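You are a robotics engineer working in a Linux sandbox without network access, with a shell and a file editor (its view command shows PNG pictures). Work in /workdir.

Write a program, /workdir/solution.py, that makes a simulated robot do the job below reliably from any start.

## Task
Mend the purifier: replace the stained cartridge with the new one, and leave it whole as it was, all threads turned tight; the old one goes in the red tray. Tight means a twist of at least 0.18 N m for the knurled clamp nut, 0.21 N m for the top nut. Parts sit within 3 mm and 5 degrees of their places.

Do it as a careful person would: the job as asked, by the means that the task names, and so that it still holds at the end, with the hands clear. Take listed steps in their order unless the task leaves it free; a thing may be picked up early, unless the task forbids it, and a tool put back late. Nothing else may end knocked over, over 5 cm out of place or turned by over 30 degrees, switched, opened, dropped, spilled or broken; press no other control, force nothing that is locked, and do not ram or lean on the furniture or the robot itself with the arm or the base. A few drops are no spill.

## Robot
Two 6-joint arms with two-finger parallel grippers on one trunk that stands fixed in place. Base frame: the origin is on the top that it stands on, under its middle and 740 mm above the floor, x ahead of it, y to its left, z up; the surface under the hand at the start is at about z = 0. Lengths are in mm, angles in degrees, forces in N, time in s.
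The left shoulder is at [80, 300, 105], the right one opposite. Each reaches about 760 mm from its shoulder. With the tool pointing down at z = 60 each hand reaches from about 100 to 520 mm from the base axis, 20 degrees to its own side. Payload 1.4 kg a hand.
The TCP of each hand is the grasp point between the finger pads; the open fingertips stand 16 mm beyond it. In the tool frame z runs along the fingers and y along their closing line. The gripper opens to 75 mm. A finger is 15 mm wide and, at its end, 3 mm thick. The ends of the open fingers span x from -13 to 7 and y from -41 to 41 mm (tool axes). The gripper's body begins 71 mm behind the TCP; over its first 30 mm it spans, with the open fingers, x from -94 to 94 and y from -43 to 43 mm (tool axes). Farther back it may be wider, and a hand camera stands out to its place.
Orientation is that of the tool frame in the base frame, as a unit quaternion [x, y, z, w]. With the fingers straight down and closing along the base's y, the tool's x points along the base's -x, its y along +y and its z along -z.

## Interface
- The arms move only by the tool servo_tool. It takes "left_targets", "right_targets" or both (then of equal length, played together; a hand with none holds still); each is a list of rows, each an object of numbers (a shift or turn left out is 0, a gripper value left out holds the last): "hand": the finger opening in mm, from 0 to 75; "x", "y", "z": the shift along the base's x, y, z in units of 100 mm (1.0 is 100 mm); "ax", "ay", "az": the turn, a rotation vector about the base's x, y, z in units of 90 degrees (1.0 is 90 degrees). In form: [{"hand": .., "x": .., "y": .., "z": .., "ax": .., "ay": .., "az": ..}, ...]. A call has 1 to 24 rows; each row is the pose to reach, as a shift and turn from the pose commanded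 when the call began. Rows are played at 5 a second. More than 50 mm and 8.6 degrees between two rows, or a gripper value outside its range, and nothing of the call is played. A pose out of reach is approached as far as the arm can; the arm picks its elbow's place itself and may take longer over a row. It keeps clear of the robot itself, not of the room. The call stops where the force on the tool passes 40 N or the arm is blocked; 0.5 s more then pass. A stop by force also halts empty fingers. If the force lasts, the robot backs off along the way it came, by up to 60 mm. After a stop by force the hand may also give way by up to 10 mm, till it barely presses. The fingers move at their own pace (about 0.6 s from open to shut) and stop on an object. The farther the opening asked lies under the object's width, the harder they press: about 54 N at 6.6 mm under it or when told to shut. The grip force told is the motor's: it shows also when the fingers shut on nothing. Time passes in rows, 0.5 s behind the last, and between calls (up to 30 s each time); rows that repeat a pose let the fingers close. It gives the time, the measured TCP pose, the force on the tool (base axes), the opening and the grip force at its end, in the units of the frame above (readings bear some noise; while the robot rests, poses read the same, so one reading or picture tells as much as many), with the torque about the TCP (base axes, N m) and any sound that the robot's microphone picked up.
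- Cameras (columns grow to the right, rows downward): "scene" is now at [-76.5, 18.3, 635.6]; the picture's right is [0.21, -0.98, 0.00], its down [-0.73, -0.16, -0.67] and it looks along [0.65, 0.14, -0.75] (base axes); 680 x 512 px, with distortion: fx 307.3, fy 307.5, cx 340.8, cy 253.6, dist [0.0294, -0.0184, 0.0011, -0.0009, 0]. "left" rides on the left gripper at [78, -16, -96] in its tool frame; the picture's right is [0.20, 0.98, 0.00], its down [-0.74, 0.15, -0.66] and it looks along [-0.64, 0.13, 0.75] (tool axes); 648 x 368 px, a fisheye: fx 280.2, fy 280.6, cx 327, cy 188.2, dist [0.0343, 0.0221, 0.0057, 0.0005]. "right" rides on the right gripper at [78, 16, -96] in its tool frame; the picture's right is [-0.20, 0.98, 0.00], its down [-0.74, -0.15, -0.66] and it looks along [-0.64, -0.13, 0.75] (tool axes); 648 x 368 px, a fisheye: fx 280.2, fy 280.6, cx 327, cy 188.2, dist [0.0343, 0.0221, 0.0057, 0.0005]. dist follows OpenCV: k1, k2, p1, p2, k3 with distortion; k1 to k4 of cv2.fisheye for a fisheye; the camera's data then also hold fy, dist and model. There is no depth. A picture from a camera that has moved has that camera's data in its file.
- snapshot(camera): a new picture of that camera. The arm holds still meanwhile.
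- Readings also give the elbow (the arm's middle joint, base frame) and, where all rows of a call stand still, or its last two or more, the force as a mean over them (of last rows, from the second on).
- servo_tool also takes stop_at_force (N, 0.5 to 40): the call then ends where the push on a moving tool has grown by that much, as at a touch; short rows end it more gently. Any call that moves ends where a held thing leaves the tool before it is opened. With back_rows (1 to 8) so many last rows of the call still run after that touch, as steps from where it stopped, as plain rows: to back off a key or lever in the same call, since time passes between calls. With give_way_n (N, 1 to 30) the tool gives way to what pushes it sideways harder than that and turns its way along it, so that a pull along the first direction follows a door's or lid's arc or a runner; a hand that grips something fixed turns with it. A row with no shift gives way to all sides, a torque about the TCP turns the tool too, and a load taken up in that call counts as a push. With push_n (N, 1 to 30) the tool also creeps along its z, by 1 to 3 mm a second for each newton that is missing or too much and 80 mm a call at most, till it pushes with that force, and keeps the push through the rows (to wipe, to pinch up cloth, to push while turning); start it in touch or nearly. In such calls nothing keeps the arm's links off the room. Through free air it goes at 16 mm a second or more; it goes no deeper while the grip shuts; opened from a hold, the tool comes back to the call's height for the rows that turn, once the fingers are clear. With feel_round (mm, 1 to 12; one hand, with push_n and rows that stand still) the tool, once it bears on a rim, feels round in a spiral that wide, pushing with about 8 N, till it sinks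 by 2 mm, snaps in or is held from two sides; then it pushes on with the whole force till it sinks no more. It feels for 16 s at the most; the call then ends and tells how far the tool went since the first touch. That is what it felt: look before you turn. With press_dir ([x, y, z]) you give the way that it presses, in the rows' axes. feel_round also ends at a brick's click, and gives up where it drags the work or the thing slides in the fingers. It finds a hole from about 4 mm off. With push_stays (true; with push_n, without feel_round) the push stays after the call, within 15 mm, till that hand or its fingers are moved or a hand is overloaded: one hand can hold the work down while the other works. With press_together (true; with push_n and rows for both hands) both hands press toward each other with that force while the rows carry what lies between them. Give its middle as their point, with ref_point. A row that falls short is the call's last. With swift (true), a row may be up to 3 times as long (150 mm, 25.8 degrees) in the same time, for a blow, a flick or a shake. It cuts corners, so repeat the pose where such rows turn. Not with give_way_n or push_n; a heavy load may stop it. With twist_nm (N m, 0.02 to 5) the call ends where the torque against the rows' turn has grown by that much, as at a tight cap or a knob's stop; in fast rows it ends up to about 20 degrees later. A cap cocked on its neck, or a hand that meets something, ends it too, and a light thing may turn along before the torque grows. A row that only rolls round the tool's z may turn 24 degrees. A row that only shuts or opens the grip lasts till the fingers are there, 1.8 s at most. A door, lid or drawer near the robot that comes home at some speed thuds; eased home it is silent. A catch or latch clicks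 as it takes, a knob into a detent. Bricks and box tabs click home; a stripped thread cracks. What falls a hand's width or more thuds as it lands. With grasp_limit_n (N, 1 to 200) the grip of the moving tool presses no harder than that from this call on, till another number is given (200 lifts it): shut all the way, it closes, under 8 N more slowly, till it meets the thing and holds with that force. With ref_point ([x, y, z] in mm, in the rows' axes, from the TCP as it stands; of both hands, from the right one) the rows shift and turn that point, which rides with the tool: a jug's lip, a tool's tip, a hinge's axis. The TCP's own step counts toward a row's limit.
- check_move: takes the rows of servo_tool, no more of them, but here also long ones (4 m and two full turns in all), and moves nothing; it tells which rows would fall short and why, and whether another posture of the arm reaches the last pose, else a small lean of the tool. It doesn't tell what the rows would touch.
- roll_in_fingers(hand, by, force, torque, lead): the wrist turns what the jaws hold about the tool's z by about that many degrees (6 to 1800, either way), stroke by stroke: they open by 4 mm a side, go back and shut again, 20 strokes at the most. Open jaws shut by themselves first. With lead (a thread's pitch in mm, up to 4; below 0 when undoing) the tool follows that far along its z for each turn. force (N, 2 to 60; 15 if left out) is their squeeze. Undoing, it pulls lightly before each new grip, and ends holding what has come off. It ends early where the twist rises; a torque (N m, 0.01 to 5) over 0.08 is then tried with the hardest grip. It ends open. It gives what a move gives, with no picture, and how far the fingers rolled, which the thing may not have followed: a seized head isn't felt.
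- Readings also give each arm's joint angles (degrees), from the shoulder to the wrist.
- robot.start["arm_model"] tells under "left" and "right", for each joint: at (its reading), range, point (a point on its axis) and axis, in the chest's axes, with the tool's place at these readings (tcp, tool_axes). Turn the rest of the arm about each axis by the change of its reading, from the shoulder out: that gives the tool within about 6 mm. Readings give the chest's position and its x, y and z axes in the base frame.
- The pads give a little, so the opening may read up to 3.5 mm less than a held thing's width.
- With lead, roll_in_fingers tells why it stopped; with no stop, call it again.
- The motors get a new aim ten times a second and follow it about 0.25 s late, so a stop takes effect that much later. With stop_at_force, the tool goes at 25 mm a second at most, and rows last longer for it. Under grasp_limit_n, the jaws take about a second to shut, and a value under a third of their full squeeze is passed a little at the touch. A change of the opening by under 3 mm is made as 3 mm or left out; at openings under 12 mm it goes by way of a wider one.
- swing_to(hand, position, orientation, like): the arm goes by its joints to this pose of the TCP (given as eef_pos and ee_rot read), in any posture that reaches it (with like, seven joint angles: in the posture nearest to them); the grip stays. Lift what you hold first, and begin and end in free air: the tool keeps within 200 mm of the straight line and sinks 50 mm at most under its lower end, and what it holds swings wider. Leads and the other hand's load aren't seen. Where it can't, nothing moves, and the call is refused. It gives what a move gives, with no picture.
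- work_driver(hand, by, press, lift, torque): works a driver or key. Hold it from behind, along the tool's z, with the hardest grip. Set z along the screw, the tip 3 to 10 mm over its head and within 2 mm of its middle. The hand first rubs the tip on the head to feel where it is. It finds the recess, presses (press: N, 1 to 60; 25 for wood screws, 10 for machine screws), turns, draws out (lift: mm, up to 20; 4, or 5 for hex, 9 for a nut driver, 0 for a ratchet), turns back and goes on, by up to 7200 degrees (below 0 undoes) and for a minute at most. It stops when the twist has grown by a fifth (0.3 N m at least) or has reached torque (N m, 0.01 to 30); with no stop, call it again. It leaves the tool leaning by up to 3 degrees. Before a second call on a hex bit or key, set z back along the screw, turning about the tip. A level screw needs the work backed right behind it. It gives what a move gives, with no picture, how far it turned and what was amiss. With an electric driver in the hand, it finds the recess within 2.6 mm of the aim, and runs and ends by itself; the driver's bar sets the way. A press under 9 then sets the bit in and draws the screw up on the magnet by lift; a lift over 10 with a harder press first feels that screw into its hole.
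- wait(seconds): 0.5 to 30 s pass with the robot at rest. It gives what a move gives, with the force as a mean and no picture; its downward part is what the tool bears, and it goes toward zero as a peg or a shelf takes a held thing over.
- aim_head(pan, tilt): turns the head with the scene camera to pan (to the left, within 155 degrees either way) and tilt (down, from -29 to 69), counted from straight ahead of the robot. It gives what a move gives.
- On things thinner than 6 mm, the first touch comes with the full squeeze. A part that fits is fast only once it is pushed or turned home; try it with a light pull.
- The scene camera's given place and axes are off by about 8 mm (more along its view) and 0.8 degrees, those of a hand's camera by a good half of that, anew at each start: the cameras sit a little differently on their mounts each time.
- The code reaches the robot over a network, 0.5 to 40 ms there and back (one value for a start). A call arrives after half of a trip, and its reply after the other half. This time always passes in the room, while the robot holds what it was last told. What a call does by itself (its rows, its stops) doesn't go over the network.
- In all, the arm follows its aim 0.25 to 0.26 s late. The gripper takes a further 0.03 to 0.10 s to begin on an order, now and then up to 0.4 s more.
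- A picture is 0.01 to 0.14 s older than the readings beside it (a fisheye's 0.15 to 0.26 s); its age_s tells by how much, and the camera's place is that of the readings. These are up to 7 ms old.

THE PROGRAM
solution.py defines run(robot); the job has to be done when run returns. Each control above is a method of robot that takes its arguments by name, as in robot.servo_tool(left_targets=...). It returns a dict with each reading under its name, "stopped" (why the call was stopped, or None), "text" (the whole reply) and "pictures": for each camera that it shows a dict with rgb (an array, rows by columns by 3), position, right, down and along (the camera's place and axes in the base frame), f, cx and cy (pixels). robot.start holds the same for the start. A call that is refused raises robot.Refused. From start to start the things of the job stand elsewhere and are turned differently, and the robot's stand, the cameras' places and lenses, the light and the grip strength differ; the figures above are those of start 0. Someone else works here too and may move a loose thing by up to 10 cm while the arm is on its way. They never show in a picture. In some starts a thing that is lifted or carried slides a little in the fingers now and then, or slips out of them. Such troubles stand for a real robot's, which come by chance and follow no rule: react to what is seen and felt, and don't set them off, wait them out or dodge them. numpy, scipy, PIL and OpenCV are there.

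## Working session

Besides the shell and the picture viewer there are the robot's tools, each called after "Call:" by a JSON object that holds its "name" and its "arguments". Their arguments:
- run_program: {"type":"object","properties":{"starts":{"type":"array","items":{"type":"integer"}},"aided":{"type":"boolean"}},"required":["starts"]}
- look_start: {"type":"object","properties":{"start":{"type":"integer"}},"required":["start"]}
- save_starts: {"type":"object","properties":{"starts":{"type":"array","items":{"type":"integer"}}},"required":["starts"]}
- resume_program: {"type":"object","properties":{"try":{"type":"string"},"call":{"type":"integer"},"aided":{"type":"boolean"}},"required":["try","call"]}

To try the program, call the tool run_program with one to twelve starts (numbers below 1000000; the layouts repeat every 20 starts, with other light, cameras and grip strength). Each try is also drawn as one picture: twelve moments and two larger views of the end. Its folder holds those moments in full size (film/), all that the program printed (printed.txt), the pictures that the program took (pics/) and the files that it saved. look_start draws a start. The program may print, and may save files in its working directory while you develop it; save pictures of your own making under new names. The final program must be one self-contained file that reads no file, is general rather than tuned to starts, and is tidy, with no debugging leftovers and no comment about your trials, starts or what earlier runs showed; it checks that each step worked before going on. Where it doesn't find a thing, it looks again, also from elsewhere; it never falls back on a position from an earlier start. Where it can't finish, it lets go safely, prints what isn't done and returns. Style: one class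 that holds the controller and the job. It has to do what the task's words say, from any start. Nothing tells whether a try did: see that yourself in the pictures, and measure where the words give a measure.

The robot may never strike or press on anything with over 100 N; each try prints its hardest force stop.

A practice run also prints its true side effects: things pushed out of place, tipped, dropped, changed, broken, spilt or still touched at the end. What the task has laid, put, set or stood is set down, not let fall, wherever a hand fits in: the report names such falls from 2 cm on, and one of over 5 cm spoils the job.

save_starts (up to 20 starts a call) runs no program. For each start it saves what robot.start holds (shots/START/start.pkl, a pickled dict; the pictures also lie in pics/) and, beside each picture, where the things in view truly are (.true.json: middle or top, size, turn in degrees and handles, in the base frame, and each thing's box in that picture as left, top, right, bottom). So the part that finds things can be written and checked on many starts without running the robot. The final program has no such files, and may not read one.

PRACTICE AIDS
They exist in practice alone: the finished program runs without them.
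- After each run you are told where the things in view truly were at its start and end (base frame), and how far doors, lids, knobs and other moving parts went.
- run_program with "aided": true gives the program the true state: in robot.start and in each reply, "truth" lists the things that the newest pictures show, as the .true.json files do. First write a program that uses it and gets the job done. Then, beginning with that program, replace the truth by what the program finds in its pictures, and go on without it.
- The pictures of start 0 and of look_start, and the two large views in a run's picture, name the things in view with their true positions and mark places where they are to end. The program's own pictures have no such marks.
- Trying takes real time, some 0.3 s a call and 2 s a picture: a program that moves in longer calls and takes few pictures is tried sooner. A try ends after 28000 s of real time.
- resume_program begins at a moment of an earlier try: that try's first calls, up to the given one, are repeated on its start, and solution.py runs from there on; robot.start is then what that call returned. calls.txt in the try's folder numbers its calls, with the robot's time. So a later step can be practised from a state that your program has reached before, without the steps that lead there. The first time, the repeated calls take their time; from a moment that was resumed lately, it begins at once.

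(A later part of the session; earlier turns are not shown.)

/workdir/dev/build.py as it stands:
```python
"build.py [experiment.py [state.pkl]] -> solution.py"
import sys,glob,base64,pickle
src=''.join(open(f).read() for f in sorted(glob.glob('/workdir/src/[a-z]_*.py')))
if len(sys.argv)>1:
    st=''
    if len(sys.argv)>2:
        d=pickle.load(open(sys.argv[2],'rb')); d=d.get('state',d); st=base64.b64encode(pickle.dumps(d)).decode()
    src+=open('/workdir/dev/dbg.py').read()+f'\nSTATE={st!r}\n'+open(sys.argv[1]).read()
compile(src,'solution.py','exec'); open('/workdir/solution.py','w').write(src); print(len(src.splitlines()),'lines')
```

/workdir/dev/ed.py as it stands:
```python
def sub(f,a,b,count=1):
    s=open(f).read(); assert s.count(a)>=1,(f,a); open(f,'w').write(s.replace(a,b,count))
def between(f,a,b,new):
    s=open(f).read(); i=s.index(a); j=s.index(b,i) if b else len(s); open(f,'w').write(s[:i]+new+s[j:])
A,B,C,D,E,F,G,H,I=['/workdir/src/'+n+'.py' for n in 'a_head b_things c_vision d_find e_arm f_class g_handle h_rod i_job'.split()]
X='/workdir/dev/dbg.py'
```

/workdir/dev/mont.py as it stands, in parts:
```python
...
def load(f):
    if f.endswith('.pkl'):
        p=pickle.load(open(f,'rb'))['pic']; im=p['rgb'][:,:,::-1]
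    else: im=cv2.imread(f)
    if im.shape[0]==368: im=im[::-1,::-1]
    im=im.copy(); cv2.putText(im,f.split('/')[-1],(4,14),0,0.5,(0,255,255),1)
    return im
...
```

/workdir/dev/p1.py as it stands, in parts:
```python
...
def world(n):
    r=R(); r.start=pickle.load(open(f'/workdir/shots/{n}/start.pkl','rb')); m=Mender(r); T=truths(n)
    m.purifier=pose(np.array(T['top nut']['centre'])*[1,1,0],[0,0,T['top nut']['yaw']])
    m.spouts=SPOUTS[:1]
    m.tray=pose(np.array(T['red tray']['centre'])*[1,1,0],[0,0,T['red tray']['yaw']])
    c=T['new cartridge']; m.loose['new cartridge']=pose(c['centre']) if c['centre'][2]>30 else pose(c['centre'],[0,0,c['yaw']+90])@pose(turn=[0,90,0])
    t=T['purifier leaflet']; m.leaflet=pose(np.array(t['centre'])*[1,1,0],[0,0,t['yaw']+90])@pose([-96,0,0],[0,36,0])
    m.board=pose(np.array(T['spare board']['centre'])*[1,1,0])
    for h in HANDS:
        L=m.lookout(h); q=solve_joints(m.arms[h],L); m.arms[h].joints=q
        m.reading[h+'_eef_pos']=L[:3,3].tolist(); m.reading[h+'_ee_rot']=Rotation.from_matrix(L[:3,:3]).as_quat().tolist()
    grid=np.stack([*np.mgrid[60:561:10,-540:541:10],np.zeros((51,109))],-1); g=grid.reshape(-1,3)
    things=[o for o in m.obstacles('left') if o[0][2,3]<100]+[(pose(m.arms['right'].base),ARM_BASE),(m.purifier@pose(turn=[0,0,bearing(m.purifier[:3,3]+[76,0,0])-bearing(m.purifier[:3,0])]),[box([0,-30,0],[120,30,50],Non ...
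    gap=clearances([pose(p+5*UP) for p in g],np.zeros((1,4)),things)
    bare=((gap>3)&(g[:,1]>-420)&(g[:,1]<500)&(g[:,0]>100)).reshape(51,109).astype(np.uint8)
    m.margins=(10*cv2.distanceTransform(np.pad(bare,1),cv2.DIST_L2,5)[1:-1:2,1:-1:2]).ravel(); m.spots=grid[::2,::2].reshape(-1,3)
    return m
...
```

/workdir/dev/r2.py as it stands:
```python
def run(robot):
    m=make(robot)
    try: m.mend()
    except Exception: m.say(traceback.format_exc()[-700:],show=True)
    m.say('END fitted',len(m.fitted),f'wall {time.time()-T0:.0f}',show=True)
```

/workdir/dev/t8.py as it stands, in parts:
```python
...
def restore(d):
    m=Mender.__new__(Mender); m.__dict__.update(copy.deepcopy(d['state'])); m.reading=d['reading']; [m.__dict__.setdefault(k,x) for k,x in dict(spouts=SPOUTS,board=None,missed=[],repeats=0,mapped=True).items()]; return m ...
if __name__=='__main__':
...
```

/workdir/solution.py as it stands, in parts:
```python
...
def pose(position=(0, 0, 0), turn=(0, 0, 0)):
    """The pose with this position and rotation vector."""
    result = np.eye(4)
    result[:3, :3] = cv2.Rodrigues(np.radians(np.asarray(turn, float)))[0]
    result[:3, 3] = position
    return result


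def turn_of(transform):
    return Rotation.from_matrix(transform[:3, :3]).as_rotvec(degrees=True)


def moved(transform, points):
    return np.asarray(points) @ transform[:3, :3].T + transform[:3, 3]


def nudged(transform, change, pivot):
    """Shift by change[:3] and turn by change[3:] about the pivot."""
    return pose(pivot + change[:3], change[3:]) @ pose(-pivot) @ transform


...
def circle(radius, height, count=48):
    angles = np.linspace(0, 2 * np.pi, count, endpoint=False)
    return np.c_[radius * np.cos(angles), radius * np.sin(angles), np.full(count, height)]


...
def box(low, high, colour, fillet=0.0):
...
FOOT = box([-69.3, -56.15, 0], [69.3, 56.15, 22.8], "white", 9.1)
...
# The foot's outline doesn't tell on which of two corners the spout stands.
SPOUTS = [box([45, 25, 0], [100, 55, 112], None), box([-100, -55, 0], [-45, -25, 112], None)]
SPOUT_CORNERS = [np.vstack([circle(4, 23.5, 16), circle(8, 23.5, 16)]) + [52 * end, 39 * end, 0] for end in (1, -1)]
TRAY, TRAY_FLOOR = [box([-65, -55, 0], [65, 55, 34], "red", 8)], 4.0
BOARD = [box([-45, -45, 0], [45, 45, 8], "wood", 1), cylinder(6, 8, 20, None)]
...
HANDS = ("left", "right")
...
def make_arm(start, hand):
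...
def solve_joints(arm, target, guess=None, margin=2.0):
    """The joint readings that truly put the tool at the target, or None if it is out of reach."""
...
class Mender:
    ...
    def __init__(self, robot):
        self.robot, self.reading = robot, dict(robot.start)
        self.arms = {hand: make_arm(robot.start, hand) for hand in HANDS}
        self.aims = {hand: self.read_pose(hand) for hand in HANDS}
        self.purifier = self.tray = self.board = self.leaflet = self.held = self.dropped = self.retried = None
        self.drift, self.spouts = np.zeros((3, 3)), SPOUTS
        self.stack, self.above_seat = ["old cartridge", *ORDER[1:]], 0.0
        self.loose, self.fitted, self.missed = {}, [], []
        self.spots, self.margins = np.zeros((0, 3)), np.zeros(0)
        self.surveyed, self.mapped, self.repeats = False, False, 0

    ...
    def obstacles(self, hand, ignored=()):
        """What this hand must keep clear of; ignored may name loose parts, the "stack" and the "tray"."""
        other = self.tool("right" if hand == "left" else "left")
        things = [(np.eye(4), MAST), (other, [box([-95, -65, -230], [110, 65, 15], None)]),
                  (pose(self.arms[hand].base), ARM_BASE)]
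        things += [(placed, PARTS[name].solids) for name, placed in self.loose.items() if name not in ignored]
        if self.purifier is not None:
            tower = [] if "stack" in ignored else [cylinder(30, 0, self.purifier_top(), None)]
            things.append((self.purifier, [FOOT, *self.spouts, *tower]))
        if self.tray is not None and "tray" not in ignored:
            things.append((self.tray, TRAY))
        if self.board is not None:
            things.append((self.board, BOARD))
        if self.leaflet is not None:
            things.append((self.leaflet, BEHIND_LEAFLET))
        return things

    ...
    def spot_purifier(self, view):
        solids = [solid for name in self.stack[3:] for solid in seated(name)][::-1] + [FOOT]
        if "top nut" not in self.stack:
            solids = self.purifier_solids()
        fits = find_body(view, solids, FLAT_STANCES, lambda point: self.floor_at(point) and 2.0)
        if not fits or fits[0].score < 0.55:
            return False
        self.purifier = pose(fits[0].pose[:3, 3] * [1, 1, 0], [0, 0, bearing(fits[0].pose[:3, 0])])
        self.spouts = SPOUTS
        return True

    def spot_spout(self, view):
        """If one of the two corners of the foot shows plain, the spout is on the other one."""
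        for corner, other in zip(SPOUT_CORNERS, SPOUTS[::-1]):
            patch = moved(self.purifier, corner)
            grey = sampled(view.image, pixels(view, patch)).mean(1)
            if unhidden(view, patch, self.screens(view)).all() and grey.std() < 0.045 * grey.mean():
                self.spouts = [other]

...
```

```bash
cd /workdir/dev; python - <<'E'
from ed import *
sub(F,"[FOOT, *self.spouts, *tower]","[FOOT, *(SPOUTS[end] for end in self.spout_ends), *tower]")
sub(F,"        self.drift, self.spouts = np.zeros((3, 3)), SPOUTS\n","        self.drift, self.spout_ends = np.zeros((3, 3)), list(SPOUTS)\n")
sub(F,"        self.spouts = SPOUTS\n","        self.spout_ends = list(SPOUTS)\n")
sub(F,'''        for corner, other in zip(SPOUT_CORNERS, SPOUTS[::-1]):
            patch = moved(self.purifier, corner)
''','''        for end in SPOUTS:
            patch = moved(self.purifier, SPOUT_FOOT * [end, end, 1])
''')
sub(F,"self.spouts = [other]","self.spout_ends = [-end]")
between(B,"SPOUTS = [","TRAY, TRAY_FLOOR",'''SPOUTS = {1: box([45, 25, 0], [100, 55, 112], None), -1: box([-100, -55, 0], [-45, -25, 112], None)}
SPOUT_FOOT = np.vstack([circle(4, 23.5, 16), circle(8, 23.5, 16)]) + [52, 39, 0]
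''')
sub('p1.py',"m.spouts=SPOUTS[:1]","m.spout_ends=[1]")
sub('t8.py',"spouts=SPOUTS,","spout_ends=[1,-1],")
E
cat > smoke.py <<'E'
"run the built solution.py on a kinematic stand-in whose eyes are the truth"
import sys,os,pickle,json,glob,time
os.makedirs('/tmp/smoke',exist_ok=True); os.chdir('/tmp/smoke')
exec(compile(open('/workdir/solution.py').read(),'solution.py','exec'))
class Robot:
    class Refused(Exception): pass
    def __init__(s,n):
        s.start=pickle.load(open(f'/workdir/shots/{n}/start.pkl','rb')); s.r=dict(s.start); s.arms={h:make_arm(s.start,h) for h in HANDS}
        s.T={h:pose(s.r[h+'_eef_pos']) for h in HANDS}
        for h in HANDS: s.T[h][:3,:3]=Rotation.from_quat(s.r[h+'_ee_rot']).as_matrix()
    def servo_tool(s,swift=False,**k):
        for h in HANDS:
            if h+'_targets' not in k: continue
            rows=k[h+'_targets']; assert len(rows)<=24; o=s.T[h]; a=s.arms[h]
            for row in rows:
                T=nudged(o,np.array([row.get(c,0)*f for c,f in zip(("x","y","z","ax","ay","az"),(100,100,100,90,90,90))]),o[:3,3]); m=3 if swift else 1
                assert norm(T[:3,3]-s.T[h][:3,3])<50*m and norm(turn_of(T@inv(s.T[h])))<8.6*m,'row too long'
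                a.joints=solve_joints(a,T,a.joints,margin=-5); s.T[h]=T
                if 'hand' in row: s.r[h+'_gripper_width']=row['hand']
            s.r[h+'_eef_pos']=T[:3,3].tolist(); s.r[h+'_ee_rot']=Rotation.from_matrix(T[:3,:3]).as_quat().tolist(); s.r[h+'_joint angles']=np.insert(a.joints,2,0).tolist()
        return dict(s.r,stopped=None)
    def aim_head(s,**k): return dict(s.r,stopped=None)
    def snapshot(s,camera): return dict(s.r,stopped=None)
run(Robot(int(sys.argv[1]) if len(sys.argv)>1 else 0))
E
python build.py r2.py; timeout 300 python smoke.py 2>&1 | cut -c1-200 | tail -12
```

```text
1757 lines
[26 t0] SETBACK RuntimeError("the left camera doesn't make out the purifier") ['step:1607', 'survey:1133', 'face_purifier:1147']
Setback: the left camera doesn't make out the purifier.
[50 t0] SETBACK RuntimeError("the left camera doesn't make out the purifier") ['step:1607', 'survey:1133', 'face_purifier:1147']
Setback: the left camera doesn't make out the purifier.
[74 t0] SETBACK RuntimeError("the left camera doesn't make out the purifier") ['step:1607', 'survey:1133', 'face_purifier:1147']
Setback: the left camera doesn't make out the purifier.
[98 t0] SETBACK RuntimeError("the left camera doesn't make out the purifier") ['step:1607', 'survey:1133', 'face_purifier:1147']
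Setback: the left camera doesn't make out the purifier.
Not done: the new cartridge is not fitted; the disc is not fitted; the clamp nut is not fitted; the housing is not fitted; the top nut is not fitted; the old cartridge is not in the red tray.
[99 t0] END fitted 0 wall 14
```

Call:
{"name": "run_program", "arguments": {"starts": [41,43,44,48,50,52,53,54,55,57,58,59]}}

```text
start 41: the program ran to its end; ended at 871 s after 504 calls; force stops 0; side effects: none; picture: runs/022_start41/film.png
truly, at the start (base frame, mm): purifier foot middle [242.0, -68.0, 72.0], turned -122.0 degrees; new cartridge middle [276.0, 286.0, 19.0], turned -169.0 degrees; purifier housing middle [248.0, -58.0, 79.0], turned -122.0 degrees; top nut middle [248.0, -58.0, 143.0], turned -122.0 degrees; scrap top [245.0, -307.0, 4.0], turned -64.0 degrees; purifier leaflet middle [542.0, 209.0, 133.0], turned -87.0 degrees; red tray middle [245.0, -307.0, 15.0], turned -64.0 degrees; spare board middle [260.0, 190.0, 10.0], turned -90.0 degrees
truly, at the end (base frame, mm): purifier foot middle [244.0, -72.0, 72.0], turned -119.0 degrees; new cartridge middle [250.0, -62.0, 59.0], turned -145.0 degrees; pressure disc middle [249.0, -62.0, 100.0], turned -119.0 degrees; purifier housing middle [251.0, -62.0, 79.0], turned -109.0 degrees; knurled clamp nut middle [250.0, -61.0, 113.0], turned -70.0 degrees; top nut middle [250.0, -61.0, 143.0], turned -56.0 degrees; stained cartridge middle [243.0, -307.0, 39.0], turned 126.0 degrees; scrap top [245.0, -307.0, 4.0], turned -64.0 degrees; red tray middle [245.0, -307.0, 15.0], turned -64.0 degrees; spare board middle [260.0, 190.0, 10.0], turned -90.0 degrees; purifier leaflet middle [542.0, 209.0, 133.0], turned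 -87.0 degrees
[216 t382] SETBACK RuntimeError('the new cartridge slipped out of the fingers') ['step:1627', 'put_on:1566', 'bring_over_rod:1501', 'pick_up:1378', 'take:1303', 'lift:791', 'slide:784', 'play:1720', 'play:771', 'check_hold:780']
Setback: the new cartridge slipped out of the fingers.
The purifier is mended.
[504 t871] END fitted 5 wall 1968

start 43: the program ran to its end; ended at 764 s after 453 calls; force stops 0; side effects: none; picture: runs/022_start43/film.png
truly, at the start (base frame, mm): purifier foot middle [191.0, 89.0, 72.0], turned -99.0 degrees; new cartridge middle [404.0, 274.0, 19.0], turned 93.0 degrees; purifier housing middle [193.0, 101.0, 79.0], turned -99.0 degrees; top nut middle [193.0, 101.0, 143.0], turned -99.0 degrees; scrap top [306.0, -205.0, 4.0], turned -68.0 degrees; spare board middle [310.0, 240.0, 10.0], turned -90.0 degrees; red tray middle [306.0, -205.0, 15.0], turned -68.0 degrees; purifier leaflet middle [599.0, 234.0, 133.0], turned -85.0 degrees
truly, at the end (base frame, mm): purifier foot middle [190.0, 90.0, 72.0], turned -96.0 degrees; purifier housing middle [191.0, 104.0, 79.0], turned -100.0 degrees; top nut middle [191.0, 102.0, 143.0], turned -158.0 degrees; stained cartridge middle [307.0, -205.0, 39.0], turned -148.0 degrees; scrap top [306.0, -205.0, 4.0], turned -68.0 degrees; spare board middle [310.0, 240.0, 10.0], turned -90.0 degrees; red tray middle [306.0, -205.0, 15.0], turned -68.0 degrees; purifier leaflet middle [599.0, 234.0, 133.0], turned -85.0 degrees
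The purifier is mended.
[453 t764] END fitted 5 wall 1787

start 44: the program ran to its end; ended at 343 s after 172 calls; force stops 0; side effects: none; picture: runs/022_start44/film.png
truly, at the start (base frame, mm): purifier foot middle [372.0, -52.0, 72.0], turned -64.0 degrees; new cartridge middle [327.0, 158.0, 43.0], turned 100.0 degrees; purifier housing middle [367.0, -41.0, 79.0], turned -64.0 degrees; top nut middle [367.0, -41.0, 143.0], turned -64.0 degrees; scrap top [306.0, -307.0, 4.0], turned -91.0 degrees; red tray middle [306.0, -307.0, 15.0], turned -91.0 degrees; spare board middle [310.0, 190.0, 10.0], turned -90.0 degrees; purifier leaflet middle [583.0, 167.0, 133.0], turned -90.0 degrees
truly, at the end (base frame, mm): purifier foot middle [372.0, -52.0, 72.0], turned -64.0 degrees; new cartridge middle [327.0, 158.0, 43.0], turned 100.0 degrees; pressure disc middle [285.0, -342.0, 10.0], turned -88.0 degrees; purifier housing middle [292.0, -500.0, 55.0], turned -118.0 degrees; knurled clamp nut middle [250.0, -99.0, 7.0], turned -33.0 degrees; top nut middle [170.0, -43.0, 9.0], turned -32.0 degrees; stained cartridge middle [367.0, -41.0, 59.0], turned -64.0 degrees; scrap top [306.0, -314.0, 4.0], turned -91.0 degrees; red tray middle [306.0, -314.0, 15.0], turned -91.0 degrees; spare board middle [310.0, 190.0, 10.0], turned -90.0 degrees; purifier leaflet middle [583.0, 167.0, 133.0], turned -90.0 degrees
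[162 t290] SETBACK RuntimeError('there is no room to set the disc down') ['step:1617', 'park:1347']
Setback: there is no room to set the disc down.
[162 t290] SETBACK RuntimeError('there is no room to set the disc down') ['step:1617', 'park:1347']
Setback: there is no room to set the disc down.
[166 t311] SETBACK RuntimeError('there is no room to set the disc down') ['step:1617', 'park:1347']
Setback: there is no room to set the disc down.
[168 t318] SETBACK RuntimeError('there is no room to set the disc down') ['step:1617', 'park:1347']
Setback: there is no room to set the disc down.
Setback: there is no room to set the disc down.
Not done: the new cartridge is not fitted; the disc is not fitted; the clamp nut is not fitted; the housing is not fitted; the top nut is not fitted; the old cartridge is not in the red tray.
[172 t343] END fitted 0 wall 852

start 48: the program ran to its end; ended at 799 s after 486 calls; force stops 0; side effects: none; picture: runs/022_start48/film.png
truly, at the start (base frame, mm): purifier foot middle [400.0, 132.0, 72.0], turned -91.0 degrees; new cartridge middle [327.0, 438.0, 19.0], turned 17.0 degrees; purifier housing middle [400.0, 144.0, 79.0], turned -91.0 degrees; top nut middle [400.0, 144.0, 143.0], turned -91.0 degrees; scrap top [296.0, -116.0, 4.0], turned -88.0 degrees; spare board middle [310.0, 340.0, 10.0], turned -90.0 degrees; purifier leaflet middle [607.0, 230.0, 133.0], turned -93.0 degrees; red tray middle [296.0, -116.0, 15.0], turned -88.0 degrees
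truly, at the end (base frame, mm): purifier foot middle [397.0, 130.0, 72.0], turned -95.0 degrees; purifier housing middle [398.0, 143.0, 79.0], turned -98.0 degrees; top nut middle [398.0, 142.0, 143.0], turned -99.0 degrees; stained cartridge middle [294.0, -117.0, 39.0], turned -112.0 degrees; scrap top [296.0, -115.0, 4.0], turned -88.0 degrees; spare board middle [310.0, 340.0, 10.0], turned -90.0 degrees; red tray middle [296.0, -115.0, 15.0], turned -88.0 degrees; purifier leaflet middle [607.0, 230.0, 133.0], turned -93.0 degrees
The purifier is mended.
[486 t799] END fitted 5 wall 1822

start 50: the program ran to its end; ended at 731 s after 440 calls; force stops 0; side effects: none; picture: runs/022_start50/film.png
truly, at the start (base frame, mm): purifier foot middle [399.0, 112.0, 72.0], turned -90.0 degrees; new cartridge middle [310.0, 340.0, 43.0], turned -90.0 degrees; purifier housing middle [399.0, 125.0, 79.0], turned -90.0 degrees; top nut middle [399.0, 125.0, 143.0], turned -90.0 degrees; scrap top [317.0, -77.0, 4.0], turned -104.0 degrees; spare board middle [310.0, 340.0, 10.0], turned -90.0 degrees; purifier leaflet middle [591.0, 157.0, 133.0], turned -95.0 degrees; red tray middle [317.0, -77.0, 15.0], turned -104.0 degrees
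truly, at the end (base frame, mm): purifier foot middle [398.0, 112.0, 72.0], turned -90.0 degrees; purifier housing middle [399.0, 123.0, 79.0], turned -88.0 degrees; top nut middle [398.0, 124.0, 143.0], turned -95.0 degrees; stained cartridge middle [317.0, -78.0, 39.0], turned -118.0 degrees; scrap top [317.0, -77.0, 4.0], turned -104.0 degrees; spare board middle [308.0, 339.0, 10.0], turned -90.0 degrees; red tray middle [317.0, -77.0, 15.0], turned -104.0 degrees; purifier leaflet middle [591.0, 157.0, 133.0], turned -95.0 degrees
The purifier is mended.
[440 t731] END fitted 5 wall 1704

start 52: the program ran to its end; ended at 801 s after 471 calls; force stops 0; side effects: none; picture: runs/022_start52/film.png
truly, at the start (base frame, mm): purifier foot middle [190.0, 67.0, 72.0], turned -61.0 degrees; new cartridge middle [312.0, 241.0, 19.0], turned 9.0 degrees; purifier housing middle [184.0, 78.0, 79.0], turned -61.0 degrees; top nut middle [184.0, 78.0, 143.0], turned -61.0 degrees; scrap top [266.0, -175.0, 4.0], turned -96.0 degrees; purifier leaflet middle [534.0, 241.0, 133.0], turned -88.0 degrees; spare board middle [260.0, 340.0, 10.0], turned -90.0 degrees; red tray middle [266.0, -175.0, 15.0], turned -96.0 degrees
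truly, at the end (base frame, mm): purifier foot middle [189.0, 68.0, 72.0], turned -60.0 degrees; purifier housing middle [183.0, 77.0, 79.0], turned -55.0 degrees; top nut middle [183.0, 78.0, 143.0], turned -59.0 degrees; stained cartridge middle [264.0, -175.0, 39.0], turned -80.0 degrees; scrap top [266.0, -175.0, 4.0], turned -96.0 degrees; spare board middle [260.0, 340.0, 10.0], turned -90.0 degrees; red tray middle [266.0, -175.0, 15.0], turned -96.0 degrees; purifier leaflet middle [534.0, 241.0, 133.0], turned -88.0 degrees
The purifier is mended.
[471 t801] END fitted 5 wall 1862

start 53: the program ran to its end; ended at 838 s after 494 calls; force stops 0; side effects: none; picture: runs/022_start53/film.png
truly, at the start (base frame, mm): purifier foot middle [257.0, -50.0, 72.0], turned -124.0 degrees; new cartridge middle [369.0, 187.0, 19.0], turned -88.0 degrees; purifier housing middle [264.0, -39.0, 79.0], turned -124.0 degrees; top nut middle [264.0, -39.0, 143.0], turned -124.0 degrees; scrap top [267.0, -262.0, 4.0], turned -87.0 degrees; red tray middle [267.0, -262.0, 15.0], turned -87.0 degrees; purifier leaflet middle [524.0, 151.0, 133.0], turned -86.0 degrees; spare board middle [260.0, 190.0, 10.0], turned -90.0 degrees
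truly, at the end (base frame, mm): purifier foot middle [257.0, -49.0, 72.0], turned -124.0 degrees; purifier housing middle [265.0, -38.0, 79.0], turned -124.0 degrees; top nut middle [263.0, -39.0, 143.0], turned -116.0 degrees; stained cartridge middle [265.0, -262.0, 39.0], turned 151.0 degrees; scrap top [267.0, -262.0, 4.0], turned -87.0 degrees; red tray middle [267.0, -262.0, 15.0], turned -87.0 degrees; spare board middle [260.0, 190.0, 10.0], turned -90.0 degrees; purifier leaflet middle [524.0, 151.0, 133.0], turned -86.0 degrees
The purifier is mended.
[494 t838] END fitted 5 wall 2135

start 54: the program ran to its end; ended at 772 s after 451 calls; force stops 0; side effects: none; picture: runs/022_start54/film.png
truly, at the start (base frame, mm): purifier foot middle [320.0, -82.0, 72.0], turned -126.0 degrees; new cartridge middle [356.0, 204.0, 19.0], turned -86.0 degrees; purifier housing middle [327.0, -72.0, 79.0], turned -126.0 degrees; top nut middle [327.0, -72.0, 143.0], turned -126.0 degrees; scrap top [253.0, -294.0, 4.0], turned -89.0 degrees; red tray middle [253.0, -294.0, 15.0], turned -89.0 degrees; spare board middle [260.0, 190.0, 10.0], turned -90.0 degrees; purifier leaflet middle [552.0, 147.0, 133.0], turned -85.0 degrees
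truly, at the end (base frame, mm): purifier foot middle [322.0, -87.0, 72.0], turned -128.0 degrees; new cartridge middle [329.0, -76.0, 59.0], turned -110.0 degrees; purifier housing middle [329.0, -78.0, 79.0], turned -135.0 degrees; top nut middle [329.0, -77.0, 143.0], turned -102.0 degrees; stained cartridge middle [252.0, -294.0, 39.0], turned 136.0 degrees; scrap top [253.0, -294.0, 4.0], turned -89.0 degrees; red tray middle [253.0, -294.0, 15.0], turned -89.0 degrees; spare board middle [260.0, 190.0, 10.0], turned -90.0 degrees; purifier leaflet middle [552.0, 147.0, 133.0], turned -85.0 degrees
The purifier is mended.
[451 t772] END fitted 5 wall 1904

start 55: the program ran to its end; ended at 798 s after 470 calls; force stops 0; side effects: none; picture: runs/022_start55/film.png
truly, at the start (base frame, mm): purifier foot middle [286.0, -47.0, 72.0], turned -115.0 degrees; new cartridge middle [286.0, 157.0, 43.0], turned -79.0 degrees; purifier housing middle [292.0, -36.0, 79.0], turned -115.0 degrees; top nut middle [292.0, -36.0, 143.0], turned -115.0 degrees; scrap top [250.0, -278.0, 4.0], turned -104.0 degrees; red tray middle [250.0, -278.0, 15.0], turned -104.0 degrees; spare board middle [260.0, 190.0, 10.0], turned -90.0 degrees; purifier leaflet middle [550.0, 86.0, 133.0], turned -87.0 degrees
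truly, at the end (base frame, mm): purifier foot middle [288.0, -50.0, 72.0], turned -113.0 degrees; new cartridge middle [293.0, -39.0, 59.0], turned -107.0 degrees; pressure disc middle [293.0, -38.0, 100.0], turned -94.0 degrees; purifier housing middle [292.0, -39.0, 79.0], turned -93.0 degrees; knurled clamp nut middle [293.0, -39.0, 113.0], turned -125.0 degrees; top nut middle [293.0, -39.0, 143.0], turned -132.0 degrees; stained cartridge middle [249.0, -278.0, 39.0], turned 147.0 degrees; scrap top [250.0, -278.0, 4.0], turned -104.0 degrees; red tray middle [250.0, -278.0, 15.0], turned -104.0 degrees; spare board middle [260.0, 190.0, 10.0], turned -90.0 degrees; purifier leaflet middle [550.0, 86.0, 133.0], turned -87.0 degrees
The purifier is mended.
[470 t798] END fitted 5 wall 1832

start 57: the program ran to its end; ended at 808 s after 483 calls; force stops 0; side effects: none; picture: runs/022_start57/film.png
truly, at the start (base frame, mm): purifier foot middle [346.0, 142.0, 72.0], turned -94.0 degrees; new cartridge middle [423.0, 392.0, 19.0], turned 142.0 degrees; purifier housing middle [347.0, 154.0, 79.0], turned -94.0 degrees; top nut middle [347.0, 154.0, 143.0], turned -94.0 degrees; scrap top [314.0, -175.0, 4.0], turned -59.0 degrees; spare board middle [310.0, 340.0, 10.0], turned -90.0 degrees; purifier leaflet middle [574.0, 262.0, 133.0], turned -103.0 degrees; red tray middle [314.0, -175.0, 15.0], turned -59.0 degrees
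truly, at the end (base frame, mm): purifier foot middle [348.0, 139.0, 72.0], turned -49.0 degrees; purifier housing middle [339.0, 149.0, 79.0], turned -101.0 degrees; top nut middle [340.0, 148.0, 143.0], turned -146.0 degrees; stained cartridge middle [313.0, -172.0, 39.0], turned -69.0 degrees; scrap top [314.0, -175.0, 4.0], turned -59.0 degrees; spare board middle [310.0, 340.0, 10.0], turned -90.0 degrees; red tray middle [314.0, -175.0, 15.0], turned -59.0 degrees; purifier leaflet middle [574.0, 262.0, 133.0], turned -103.0 degrees
[170 t312] SETBACK RuntimeError('the clamp nut slipped out of the fingers') ['step:1623', 'pull_off:1488', 'slide:784', 'play:1720', 'play:771', 'check_hold:780']
Setback: the clamp nut slipped out of the fingers.
The purifier is mended.
[483 t808] END fitted 5 wall 2012

start 58: the program ran to its end; ended at 688 s after 426 calls; force stops 1, the hardest at 40 N; side effects: wf foot is still touched; picture: runs/022_start58/film.png
truly, at the start (base frame, mm): purifier foot middle [275.0, 26.0, 72.0], turned -126.0 degrees; new cartridge middle [310.0, 190.0, 43.0], turned -90.0 degrees; purifier housing middle [282.0, 36.0, 79.0], turned -126.0 degrees; top nut middle [282.0, 36.0, 143.0], turned -126.0 degrees; scrap top [301.0, -314.0, 4.0], turned -99.0 degrees; red tray middle [301.0, -314.0, 15.0], turned -99.0 degrees; spare board middle [310.0, 190.0, 10.0], turned -90.0 degrees; purifier leaflet middle [588.0, 41.0, 133.0], turned -96.0 degrees
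truly, at the end (base frame, mm): purifier foot middle [275.0, 26.0, 72.0], turned -126.0 degrees; new cartridge middle [281.0, 36.0, 59.0], turned -85.0 degrees; pressure disc middle [281.0, 36.0, 100.0], turned -122.0 degrees; purifier housing middle [416.0, 150.0, 55.0], turned -81.0 degrees; knurled clamp nut middle [281.0, 36.0, 113.0], turned 135.0 degrees; top nut middle [378.0, 350.0, 9.0], turned 7.0 degrees; stained cartridge middle [300.0, -313.0, 39.0], turned 152.0 degrees; scrap top [301.0, -314.0, 4.0], turned -99.0 degrees; spare board middle [307.0, 191.0, 10.0], turned -90.0 degrees; red tray middle [301.0, -314.0, 15.0], turned -99.0 degrees; purifier leaflet middle [588.0, 41.0, 133.0], turned -96.0 degrees
[144 t248] SETBACK RuntimeError('the left hand was stopped') ['step:1617', 'park:1344', 'set_down:1320', 'settle:800']
Setback: the left hand was stopped.
[369 t575] SETBACK RuntimeError('the clamp nut slipped out of the fingers') ['step:1627', 'put_on:1566', 'bring_over_rod:1510', 'travel:1739', 'travel:889', 'play:1720', 'play:771', 'check_hold:780']
Setback: the clamp nut slipped out of the fingers.
[426 t688] SETBACK AttributeError("'NoneType' object has no attribute 'hand'") ['step:1627', 'put_on:1572', 'screw_on:1553', 'regrip:1716']
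[426 t688] .py", line 1731, in step
    try: return Mender.step(self)
                ~~~~~~~~~~~^^^^^^
  File "solution.py", line 1627, in step
    self.put_on(ORDER[len(self.fitted)])
    ~~~~~~~~~~~^^^^^^^^^^^^^^^^^^^^^^^^^
  File "solution.py", line 1572, in put_on
    self.screw_on(heading, THREAD_TURNS - 1.2 if fetched else -1)
    ~~~~~~~~~~~~~^^^^^^^^^^^^^^^^^^^^^^^^^^^^^^^^^^^^^^^^^^^^^^^^
  File "solution.py", line 1553, in screw_on
    self.regrip(nut, nut.last)
    ~~~~~~~~~~~^^^^^^^^^^^^^^^
  File "solution.py", line 1716, in regrip
    finally: self.brief('  regrip',self.held.hand)
                                   ^^^^^^^^^^^^^^
AttributeError: 'NoneType' object has no attribute 'hand'

[426 t688] END fitted 2 wall 1758

start 59: the program ran to its end; ended at 757 s after 444 calls; force stops 0; side effects: none; picture: runs/022_start59/film.png
truly, at the start (base frame, mm): purifier foot middle [214.0, 42.0, 72.0], turned -64.0 degrees; new cartridge middle [332.0, 209.0, 43.0], turned -54.0 degrees; purifier housing middle [209.0, 53.0, 79.0], turned -64.0 degrees; top nut middle [209.0, 53.0, 143.0], turned -64.0 degrees; scrap top [304.0, -185.0, 4.0], turned -64.0 degrees; spare board middle [310.0, 240.0, 10.0], turned -90.0 degrees; red tray middle [304.0, -185.0, 15.0], turned -64.0 degrees; purifier leaflet middle [610.0, 116.0, 133.0], turned -92.0 degrees
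truly, at the end (base frame, mm): purifier foot middle [209.0, 43.0, 72.0], turned -60.0 degrees; purifier housing middle [204.0, 54.0, 79.0], turned -61.0 degrees; top nut middle [203.0, 54.0, 143.0], turned 11.0 degrees; stained cartridge middle [303.0, -183.0, 39.0], turned -64.0 degrees; scrap top [304.0, -185.0, 4.0], turned -64.0 degrees; spare board middle [310.0, 240.0, 10.0], turned -90.0 degrees; red tray middle [304.0, -185.0, 15.0], turned -64.0 degrees; purifier leaflet middle [610.0, 116.0, 133.0], turned -92.0 degrees
The purifier is mended.
[444 t757] END fitted 5 wall 1767
```

```bash
cd /workdir/runs; cp -r ../src ../src_ctx6; grep -n "turn \|sight\|SETBACK\|checkpoint" 022_start57/log.txt | grep -v "turn .*None" | cut -c1-190 | sed -n 1,200p | awk '/sight/{ if ($NF+0>2 || $NF+0<-2) print; next} {print}' | cut -c1-170
```

```text
1:[0 t0] checkpoint stack ['top nut'] held None fitted 0 wall 0
12:[26 t26] checkpoint stack ['top nut'] held None fitted 0 wall 53
22:[48 t63] checkpoint stack ['top nut'] held None fitted 0 wall 152
58:[91 t157] checkpoint stack ['housing'] held top nut fitted 0 wall 434
62:[98 t170] checkpoint stack ['housing'] held None fitted 0 wall 462
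69:[109 t184] checkpoint stack ['clamp nut'] held housing fitted 0 wall 494
80:[131 t217] checkpoint stack ['clamp nut'] held None fitted 0 wall 577
116:[170 t312] SETBACK RuntimeError('the clamp nut slipped out of the fingers') ['step:1623', 'pull_off:1488', 'slide:784', 'play:1720', 'play:771', 'check_hold:780']
117:[170 t312] checkpoint stack ['disc'] held None fitted 0 wall 800
120:[172 t313] checkpoint stack ['clamp nut'] held None fitted 0 wall 803
129:[184 t327] checkpoint stack ['disc'] held clamp nut fitted 0 wall 847
133:[192 t338] checkpoint stack ['disc'] held None fitted 0 wall 871
140:[204 t352] checkpoint stack ['old cartridge'] held disc fitted 0 wall 898
144:[210 t363] checkpoint stack ['old cartridge'] held None fitted 0 wall 923
151:[221 t378] checkpoint stack [] held old cartridge fitted 0 wall 952
157:[230 t390] checkpoint stack [] held None fitted 0 wall 978
211:[284 t450] checkpoint stack ['new cartridge'] held None fitted 1 wall 1119
241:[314 t483] checkpoint stack ['disc'] held None fitted 2 wall 1197
299:[375 t617]   turn -2198 h105.6 (-3, 5) stopped in row 20 (left hand): the torque grew by the amount asked; the commanded pose is now the measured one [  5.   -3.2 106
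302:[377 t621]   turn -2202 h105.6 (-3, 5) stopped in row 3 (left hand): the torque grew by the amount asked; the commanded pose is now the measured one [ -0.4   0.2 105.
305:[380 t623] checkpoint stack ['clamp nut'] held None fitted 3 wall 1527
351:[426 t677] checkpoint stack ['housing'] held None fitted 4 wall 1674
402:[477 t800]   turn -2169 h132.5 (-3, 5) stopped in row 14 (left hand): the torque grew by the amount asked; the commanded pose is now the measured one [  0.6  -0.8 132
405:[479 t803]   turn -2172 h132.4 (-3, 5) stopped in row 3 (left hand): the torque grew by the amount asked; the commanded pose is now the measured one [  0.3  -0.7 132.
408:[482 t805] checkpoint stack ['top nut'] held None fitted 5 wall 2009
```

```bash
cd /workdir/runs; grep -n "sight" 022_start57/log.txt | cut -c1-150 | awk '{print}' | sed -n '3,60p' | cut -c1-130; sed -n '275,305p;392,410p' 022_start57/log.txt | cut -c1-210
```

```text
24:[52 t72]   sight left 202 [ 0.2 -3.8 -1.2] [ 0.   0.2 -0.1] s0.87 n202 drift [0. 0.] -0.0
25:[55 t74]   sight left 215 [-0.1  0.4 -0.4] [ 0.1  0.1 -0.1] s0.78 n215 drift [0. 0.] -0.0
64:[100 t174]   sight left 167 [ 0.5  0.  -0.5] [-0.   0.2  0. ] s0.81 n167 drift [-0.9 -0.1] -0.1
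65:[103 t177]   sight left 255 [-0.2  0.6 -0.8] [ 0.1 -0.1 -0. ] s0.79 n255 drift [ 0.1 -0.4] 0.1
82:[133 t220]   sight left 287 [-0.3 -0.5 -0. ] [-0.  -0.2 -0. ] s0.81 n287 drift [0.2 0.4] 0.0
83:[135 t222]   sight left 372 [-0.3  0.1 -0.5] [-0.  -0.2 -0. ] s0.79 n372 drift [ 0.1 -0. ] 0.0
118:[172 t313]   sight left 235 [0.2 0.1 0.1] [-0.   0.1  0. ] s0.73 n235 drift [-0.5 -0.2] -0.4
122:[174 t315]   sight left 238 [ 0.1 -0.  -0.1] [-0.  0. -0.] s0.72 n238 drift [-0.1  0. ] 0.0
124:[176 t316]   sight left 300 [-0.1  0.3 -0.4] [ 0.1 -0.1 -0. ] s0.71 n300 drift [ 0.1 -0.2] 0.0
135:[195 t342]   sight left 188 [3.1 2.7 0.6] [-0.1 -0.2  0. ] s0.65 n188 drift [-2.7 -2.3] 0.1
136:[199 t346]   sight left 247 [ 0.8  1.2 -0.6] [0.1 0.1 0. ] s0.54 n247 drift [-0.5 -0.7] -0.0
146:[212 t367]   sight left 151 [1.3 0.8 0.6] [ 0.3 -0.2 -0. ] s0.64 n151 drift [-0.8 -0.6] 0.1
147:[216 t371]   sight left 0 [0. 0. 0.] [ 0. -0. -0.] s0.42 n205 drift [0. 0.] -0.0
166:[245 t408]   sight left 0 [0. 0. 0.] [-0.  0.  0.] s0.41 n53 drift [0. 0.] -0.0
169:[247 t411]   sight left 0 [0. 0. 0.] [ 0. -0.  0.] s0.47 n104 drift [0. 0.] -0.0
172:[249 t414]   sight left 0 [0. 0. 0.] [-0.  0. -0.] s0.48 n95 drift [0. 0.] -0.0
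175:[251 t416]   sight left 0 [0. 0. 0.] [-0.  0.  0.] s0.20 n23 drift [0. 0.] -0.0
178:[253 t419]   sight left 62 [ 0.8 -0.4  0.3] [-0.1 -0.1  0. ] s0.51 n62 drift [-0.6  0.2] 0.3
181:[255 t421]   sight left 106 [-0.3  0.8 -0.2] [0.2 0.1 0. ] s0.57 n106 drift [ 0.1 -0.4] 0.1
183:[258 t424]   sight left 73 [ 0.1 -0.2  0.2] [-0.  -0.1 -0. ] s0.54 n73 drift [-0.1  0.1] 0.0
207:[281 t446]   sight left 0 [0. 0. 0.] [-0. -0. -0.] s0.35 n92 drift [0. 0.] -0.0
209:[284 t450]   sight left 0 [0. 0. 0.] [0. 0. 0.] s0.20 n45 drift [0. 0.] -0.0
220:[295 t464]   sight left 183 [-0.   0.  -0.1] [-0.1 -0.2  0. ] s0.69 n183 drift [ 0. -0.] -0.0
222:[297 t466]   sight left 182 [ 0.2 -0.1 -0.1] [-0.1 -0.2 -0. ] s0.67 n182 drift [-0.2  0.1] 0.1
237:[311 t479]   sight left 203 [-0.1  0.7 -0.5] [-0.1 -0.2  0. ] s0.55 n203 drift [ 0.  -0.2] -0.2
239:[314 t483]   sight left 156 [-0.2  0.1 -0.2] [-0.2 -0.3 -0. ] s0.51 n156 drift [ 0.2 -0.1] 0.0
254:[333 t508]   sight left 204 [0.4 0.4 0. ] [-0.  -0.1 -0. ] s0.69 n204 drift [-0.2 -0.1] 0.1
256:[335 t509]   sight left 205 [0.  0.3 0.2] [-0.1 -0.  -0. ] s0.67 n205 drift [-0.1 -0.1] 0.1
266:[344 t518]   sight left 219 [-0.4 -0.5 -0.1] [ 0.  -0.1 -0. ] s0.59 n219 drift [0.1 0.1] 0.1
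303:[380 t623]   sight left 176 [1.2 0.8 0.6] [ 0.1 -0.7 -0.1] s0.60 n176 drift [-0.6 -0.6] 0.4
314:[392 t641]   sight left 0 [0. 0. 0.] [-0.  0.  0.] s0.40 n18 drift [0. 0.] -0.0
317:[394 t644]   sight left 155 [-0.5 -0.2  0.4] [-0.3 -0.  -0.1] s0.68 n155 drift [0.5 0.2] -0.0
319:[397 t646]   sight left 0 [0. 0. 0.] [-0.  0. -0.] s0.42 n18 drift [0. 0.] 0.0
342:[419 t667]   sight left 0 [0. 0. 0.] [-0.  0.  0.] s0.27 n33 drift [0. 0.] 0.0
347:[423 t673]   sight left 0 [0. 0. 0.] [-0. -0. -0.] s0.25 n37 drift [0. 0.] 0.0
349:[426 t677]   sight left 0 [0. 0. 0.] [ 0. -0. -0.] s0.17 n26 drift [0. 0.] 0.0
360:[438 t695]   sight left 129 [ 0.2 -0.2 -0.3] [ 0.1 -0.  -0. ] s0.60 n129 drift [-0.4  0.4] 0.1
362:[440 t696]   sight left 131 [0.1 0.3 0.1] [0. 0. 0.] s0.59 n131 drift [-0.1 -0.2] -0.1
369:[446 t702]   sight left 122 [ 0.4  0.3 -0. ] [0.1 0.1 0. ] s0.56 n122 drift [-0.2 -0.2] -0.1
406:[482 t805]   sight left 0 [0. 0. 0.] [ 0. -0. -0.] s0.47 n112 drift [0. 0.] -0.0
[352 t540]   regrip [ -0.1   0.6 111.3] hd 52.8 F [-0.1, 0.6, 0.4] T [0.0, 0.07, -0.02] w 23.0
[353 t543]   turn -718 h110.7 (-3, 22) None [  0.6  -3.8 110.7] hd -106.7 F [0.3, -0.9, -0.2] T [0.08, 0.28, 0.02] w 23.0
[354 t546]   regrip [ -0.3   0.7 110.9] hd 52.9 F [-0.3, 1.4, 0.2] T [-0.02, 0.04, -0.01] w 24.8
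[355 t548]   turn -877 h110.2 (-3, 22) None [  0.3  -4.5 110.1] hd -106.1 F [1.2, -0.2, 1.6] T [0.15, 0.52, 0.06] w 24.8
[356 t552]   regrip [ -0.1   0.6 110.1] hd 52.6 F [-0.4, 1.1, -0.6] T [0.0, 0.0, -0.01] w 23.0
[357 t554]   turn -1036 h109.6 (-3, 22) None [  0.6  -3.4 109.5] hd -106.5 F [-0.1, -0.7, 1.6] T [0.01, 0.37, 0.01] w 23.0
[358 t557]   regrip [  0.2   1.1 109.2] hd 52.9 F [-1.2, 1.0, -0.2] T [-0.08, -0.13, -0.02] w 24.8
[359 t560]   turn -1196 h109.1 (-3, 22) None [  0.3  -4.1 108.6] hd -106.8 F [0.4, -1.5, 1.1] T [0.06, 0.27, -0.03] w 24.8
[360 t563]   regrip [  0.1   1.2 109.1] hd 52.9 F [-0.3, -0.2, -0.5] T [0.07, 0.22, 0.0] w 23.4
[361 t565]   turn -1356 h108.5 (-3, 22) None [  0.4  -4.1 108.4] hd -106.8 F [0.2, -0.9, 1.1] T [0.09, 0.34, -0.02] w 23.0
[362 t569]   regrip [  0.5   1.3 108.2] hd 52.6 F [-0.8, 1.4, -0.1] T [0.02, 0.0, -0.01] w 24.8
[363 t571]   turn -1515 h107.9 (-3, 22) None [  0.4  -4.2 107.9] hd -106.5 F [1.8, -2.4, 2.1] T [0.11, 0.46, 0.06] w 24.8
[364 t574]   regrip [  0.2   1.3 108.6] hd 52.8 F [-1.3, 0.6, 0.5] T [-0.05, 0.0, -0.04] w 23.4
[365 t577]   turn -1675 h107.4 (-3, 22) None [  0.3  -4.9 108.1] hd -106.7 F [-0.4, -0.6, 1.3] T [-0.06, 0.28, -0.03] w 23.0
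[366 t580]   regrip [  0.    1.2 107.6] hd 53.0 F [-0.1, 0.6, 0.3] T [0.11, 0.15, 0.04] w 24.8
[367 t585]   turn -1784 h107.0 (-3, 5) None [  2.9  -3.7 107.8] hd -56.4 F [-0.7, 0.7, 1.4] T [-0.26, 0.32, 0.04] w 24.8
[368 t588]   regrip [  0.2   1.3 106.7] hd 53.0 F [-1.3, 1.1, -1.1] T [-0.03, -0.14, -0.06] w 23.4
[369 t593]   turn -1894 h106.6 (-3, 5) None [  3.1  -3.6 106.6] hd -56.8 F [0.2, 0.2, 0.4] T [-0.23, -0.1, 0.04] w 23.0
[370 t596]   regrip [ -0.2   0.6 107. ] hd 52.6 F [-0.8, 0.2, 0.5] T [0.16, 0.27, -0.01] w 24.8
[371 t601]   turn -2003 h106.2 (-3, 5) None [  2.4  -2.9 106.8] hd -56.6 F [-1.0, 1.0, 0.1] T [-0.12, -0.08, 0.01] w 24.8
[372 t604]   regrip [  0.6   1.9 106.5] hd 52.9 F [-0.6, 0.5, -1.5] T [-0.07, 0.01, 0.03] w 23.4
[373 t609]   turn -2113 h105.9 (-3, 5) None [  3.5  -4.1 106.2] hd -57.1 F [-1.1, -0.1, 0.2] T [-0.13, -0.2, 0.06] w 23.0
[374 t612]   regrip [  0.    1.1 105.9] hd 52.9 F [0.6, 1.1, 0.4] T [0.2, 0.31, 0.0] w 24.8
[375 t617]   ! servo_tool stopped in row 20 (left hand): the torque grew by the amount asked; the commanded pose is now the measured one {}
[375 t617]   turn -2198 h105.6 (-3, 5) stopped in row 20 (left hand): the torque grew by the amount asked; the commanded pose is now the measured one [  5.   -3.2 106.2] hd -32.0 F [1.2, -0.2, -0.5] T [0.08, -0
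[376 t620]   regrip [ -0.7   0.6 105.4] hd 54.0 F [-1.7, 0.7, 0.6] T [-0.11, -0.11, 0.12] w 23.4
[377 t621]   ! servo_tool stopped in row 3 (left hand): the torque grew by the amount asked; the commanded pose is now the measured one {}
[377 t621]   turn -2202 h105.6 (-3, 5) stopped in row 3 (left hand): the torque grew by the amount asked; the commanded pose is now the measured one [ -0.4   0.2 105.5] hd 48.8 F [0.2, 0.3, 0.2] T [0.21, 0.2, -
[380 t623]   sight left 176 [1.2 0.8 0.6] [ 0.1 -0.7 -0.1] s0.60 n176 drift [-0.6 -0.6] 0.4
[380 t623]   on rod clamp nut True -0.33 s0.76 n61
[380 t623] checkpoint stack ['clamp nut'] held None fitted 3 wall 1527
[468 t764]   regrip [  0.3  -0.4 134. ] hd 52.9 F [-1.3, -0.1, 0.4] T [-0.22, -0.21, 0.03] w 30.6
[469 t769]   turn -1781 h133.5 (-3, 5) None [  1.7  -1.  133.6] hd -56.3 F [0.8, 0.9, 1.8] T [-0.13, 0.24, 0.05] w 30.6
[470 t772]   regrip [  0.2  -0.2 133.2] hd 52.7 F [-0.5, 1.1, -0.9] T [0.04, 0.19, -0.03] w 30.6
[471 t777]   turn -1891 h133.2 (-3, 5) None [  1.4  -1.  132.3] hd -56.8 F [0.5, 0.4, 2.4] T [-0.07, 0.22, 0.02] w 30.6
[472 t780]   regrip [  0.4   0.1 133.3] hd 52.8 F [-2.1, 2.0, 0.3] T [-0.16, -0.14, -0.05] w 30.6
[473 t785]   turn -2000 h132.9 (-3, 5) None [  1.3  -1.8 133.2] hd -56.6 F [2.5, 1.8, 2.2] T [-0.25, 0.38, 0.09] w 30.6
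[474 t788]   regrip [  0.1  -0.4 132.9] hd 52.6 F [-0.7, 1.3, 0.8] T [-0.06, -0.04, 0.02] w 30.6
[475 t793]   turn -2110 h132.6 (-3, 5) None [  0.9  -1.8 132.6] hd -56.4 F [1.5, 0.8, 0.3] T [-0.23, 0.46, 0.0] w 30.6
[476 t796]   regrip [  0.1  -0.2 132.3] hd 52.9 F [-0.4, -0.3, -0.7] T [0.02, 0.19, 0.0] w 31.0
[477 t800]   ! servo_tool stopped in row 14 (left hand): the torque grew by the amount asked; the commanded pose is now the measured one {}
[477 t800]   turn -2169 h132.5 (-3, 5) stopped in row 14 (left hand): the torque grew by the amount asked; the commanded pose is now the measured one [  0.6  -0.8 132.5] hd -7.1 F [0.7, 0.7, 0.7] T [-0.07, 0.13
[478 t802]   regrip [  0.3  -1.  131.8] hd 53.1 F [-0.2, 0.6, -0.4] T [0.03, 0.07, 0.03] w 30.6
[479 t803]   ! servo_tool stopped in row 3 (left hand): the torque grew by the amount asked; the commanded pose is now the measured one {}
[479 t803]   turn -2172 h132.4 (-3, 5) stopped in row 3 (left hand): the torque grew by the amount asked; the commanded pose is now the measured one [  0.3  -0.7 132. ] hd 50.5 F [-0.8, 0.5, 0.4] T [0.07, 0.06,
[482 t805]   sight left 0 [0. 0. 0.] [ 0. -0. -0.] s0.47 n112 drift [0. 0.] -0.0
[482 t805]   on rod top nut True -0.96 s0.97 n60
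[482 t805] checkpoint stack ['top nut'] held None fitted 5 wall 2009
[483 t808]   travel left [268.3 336.7 196.3] hd 10 pitch 16 miss [ 0.5  0.5 -0. ] w 74.9
[483 t808] END fitted 5 wall 2012
```

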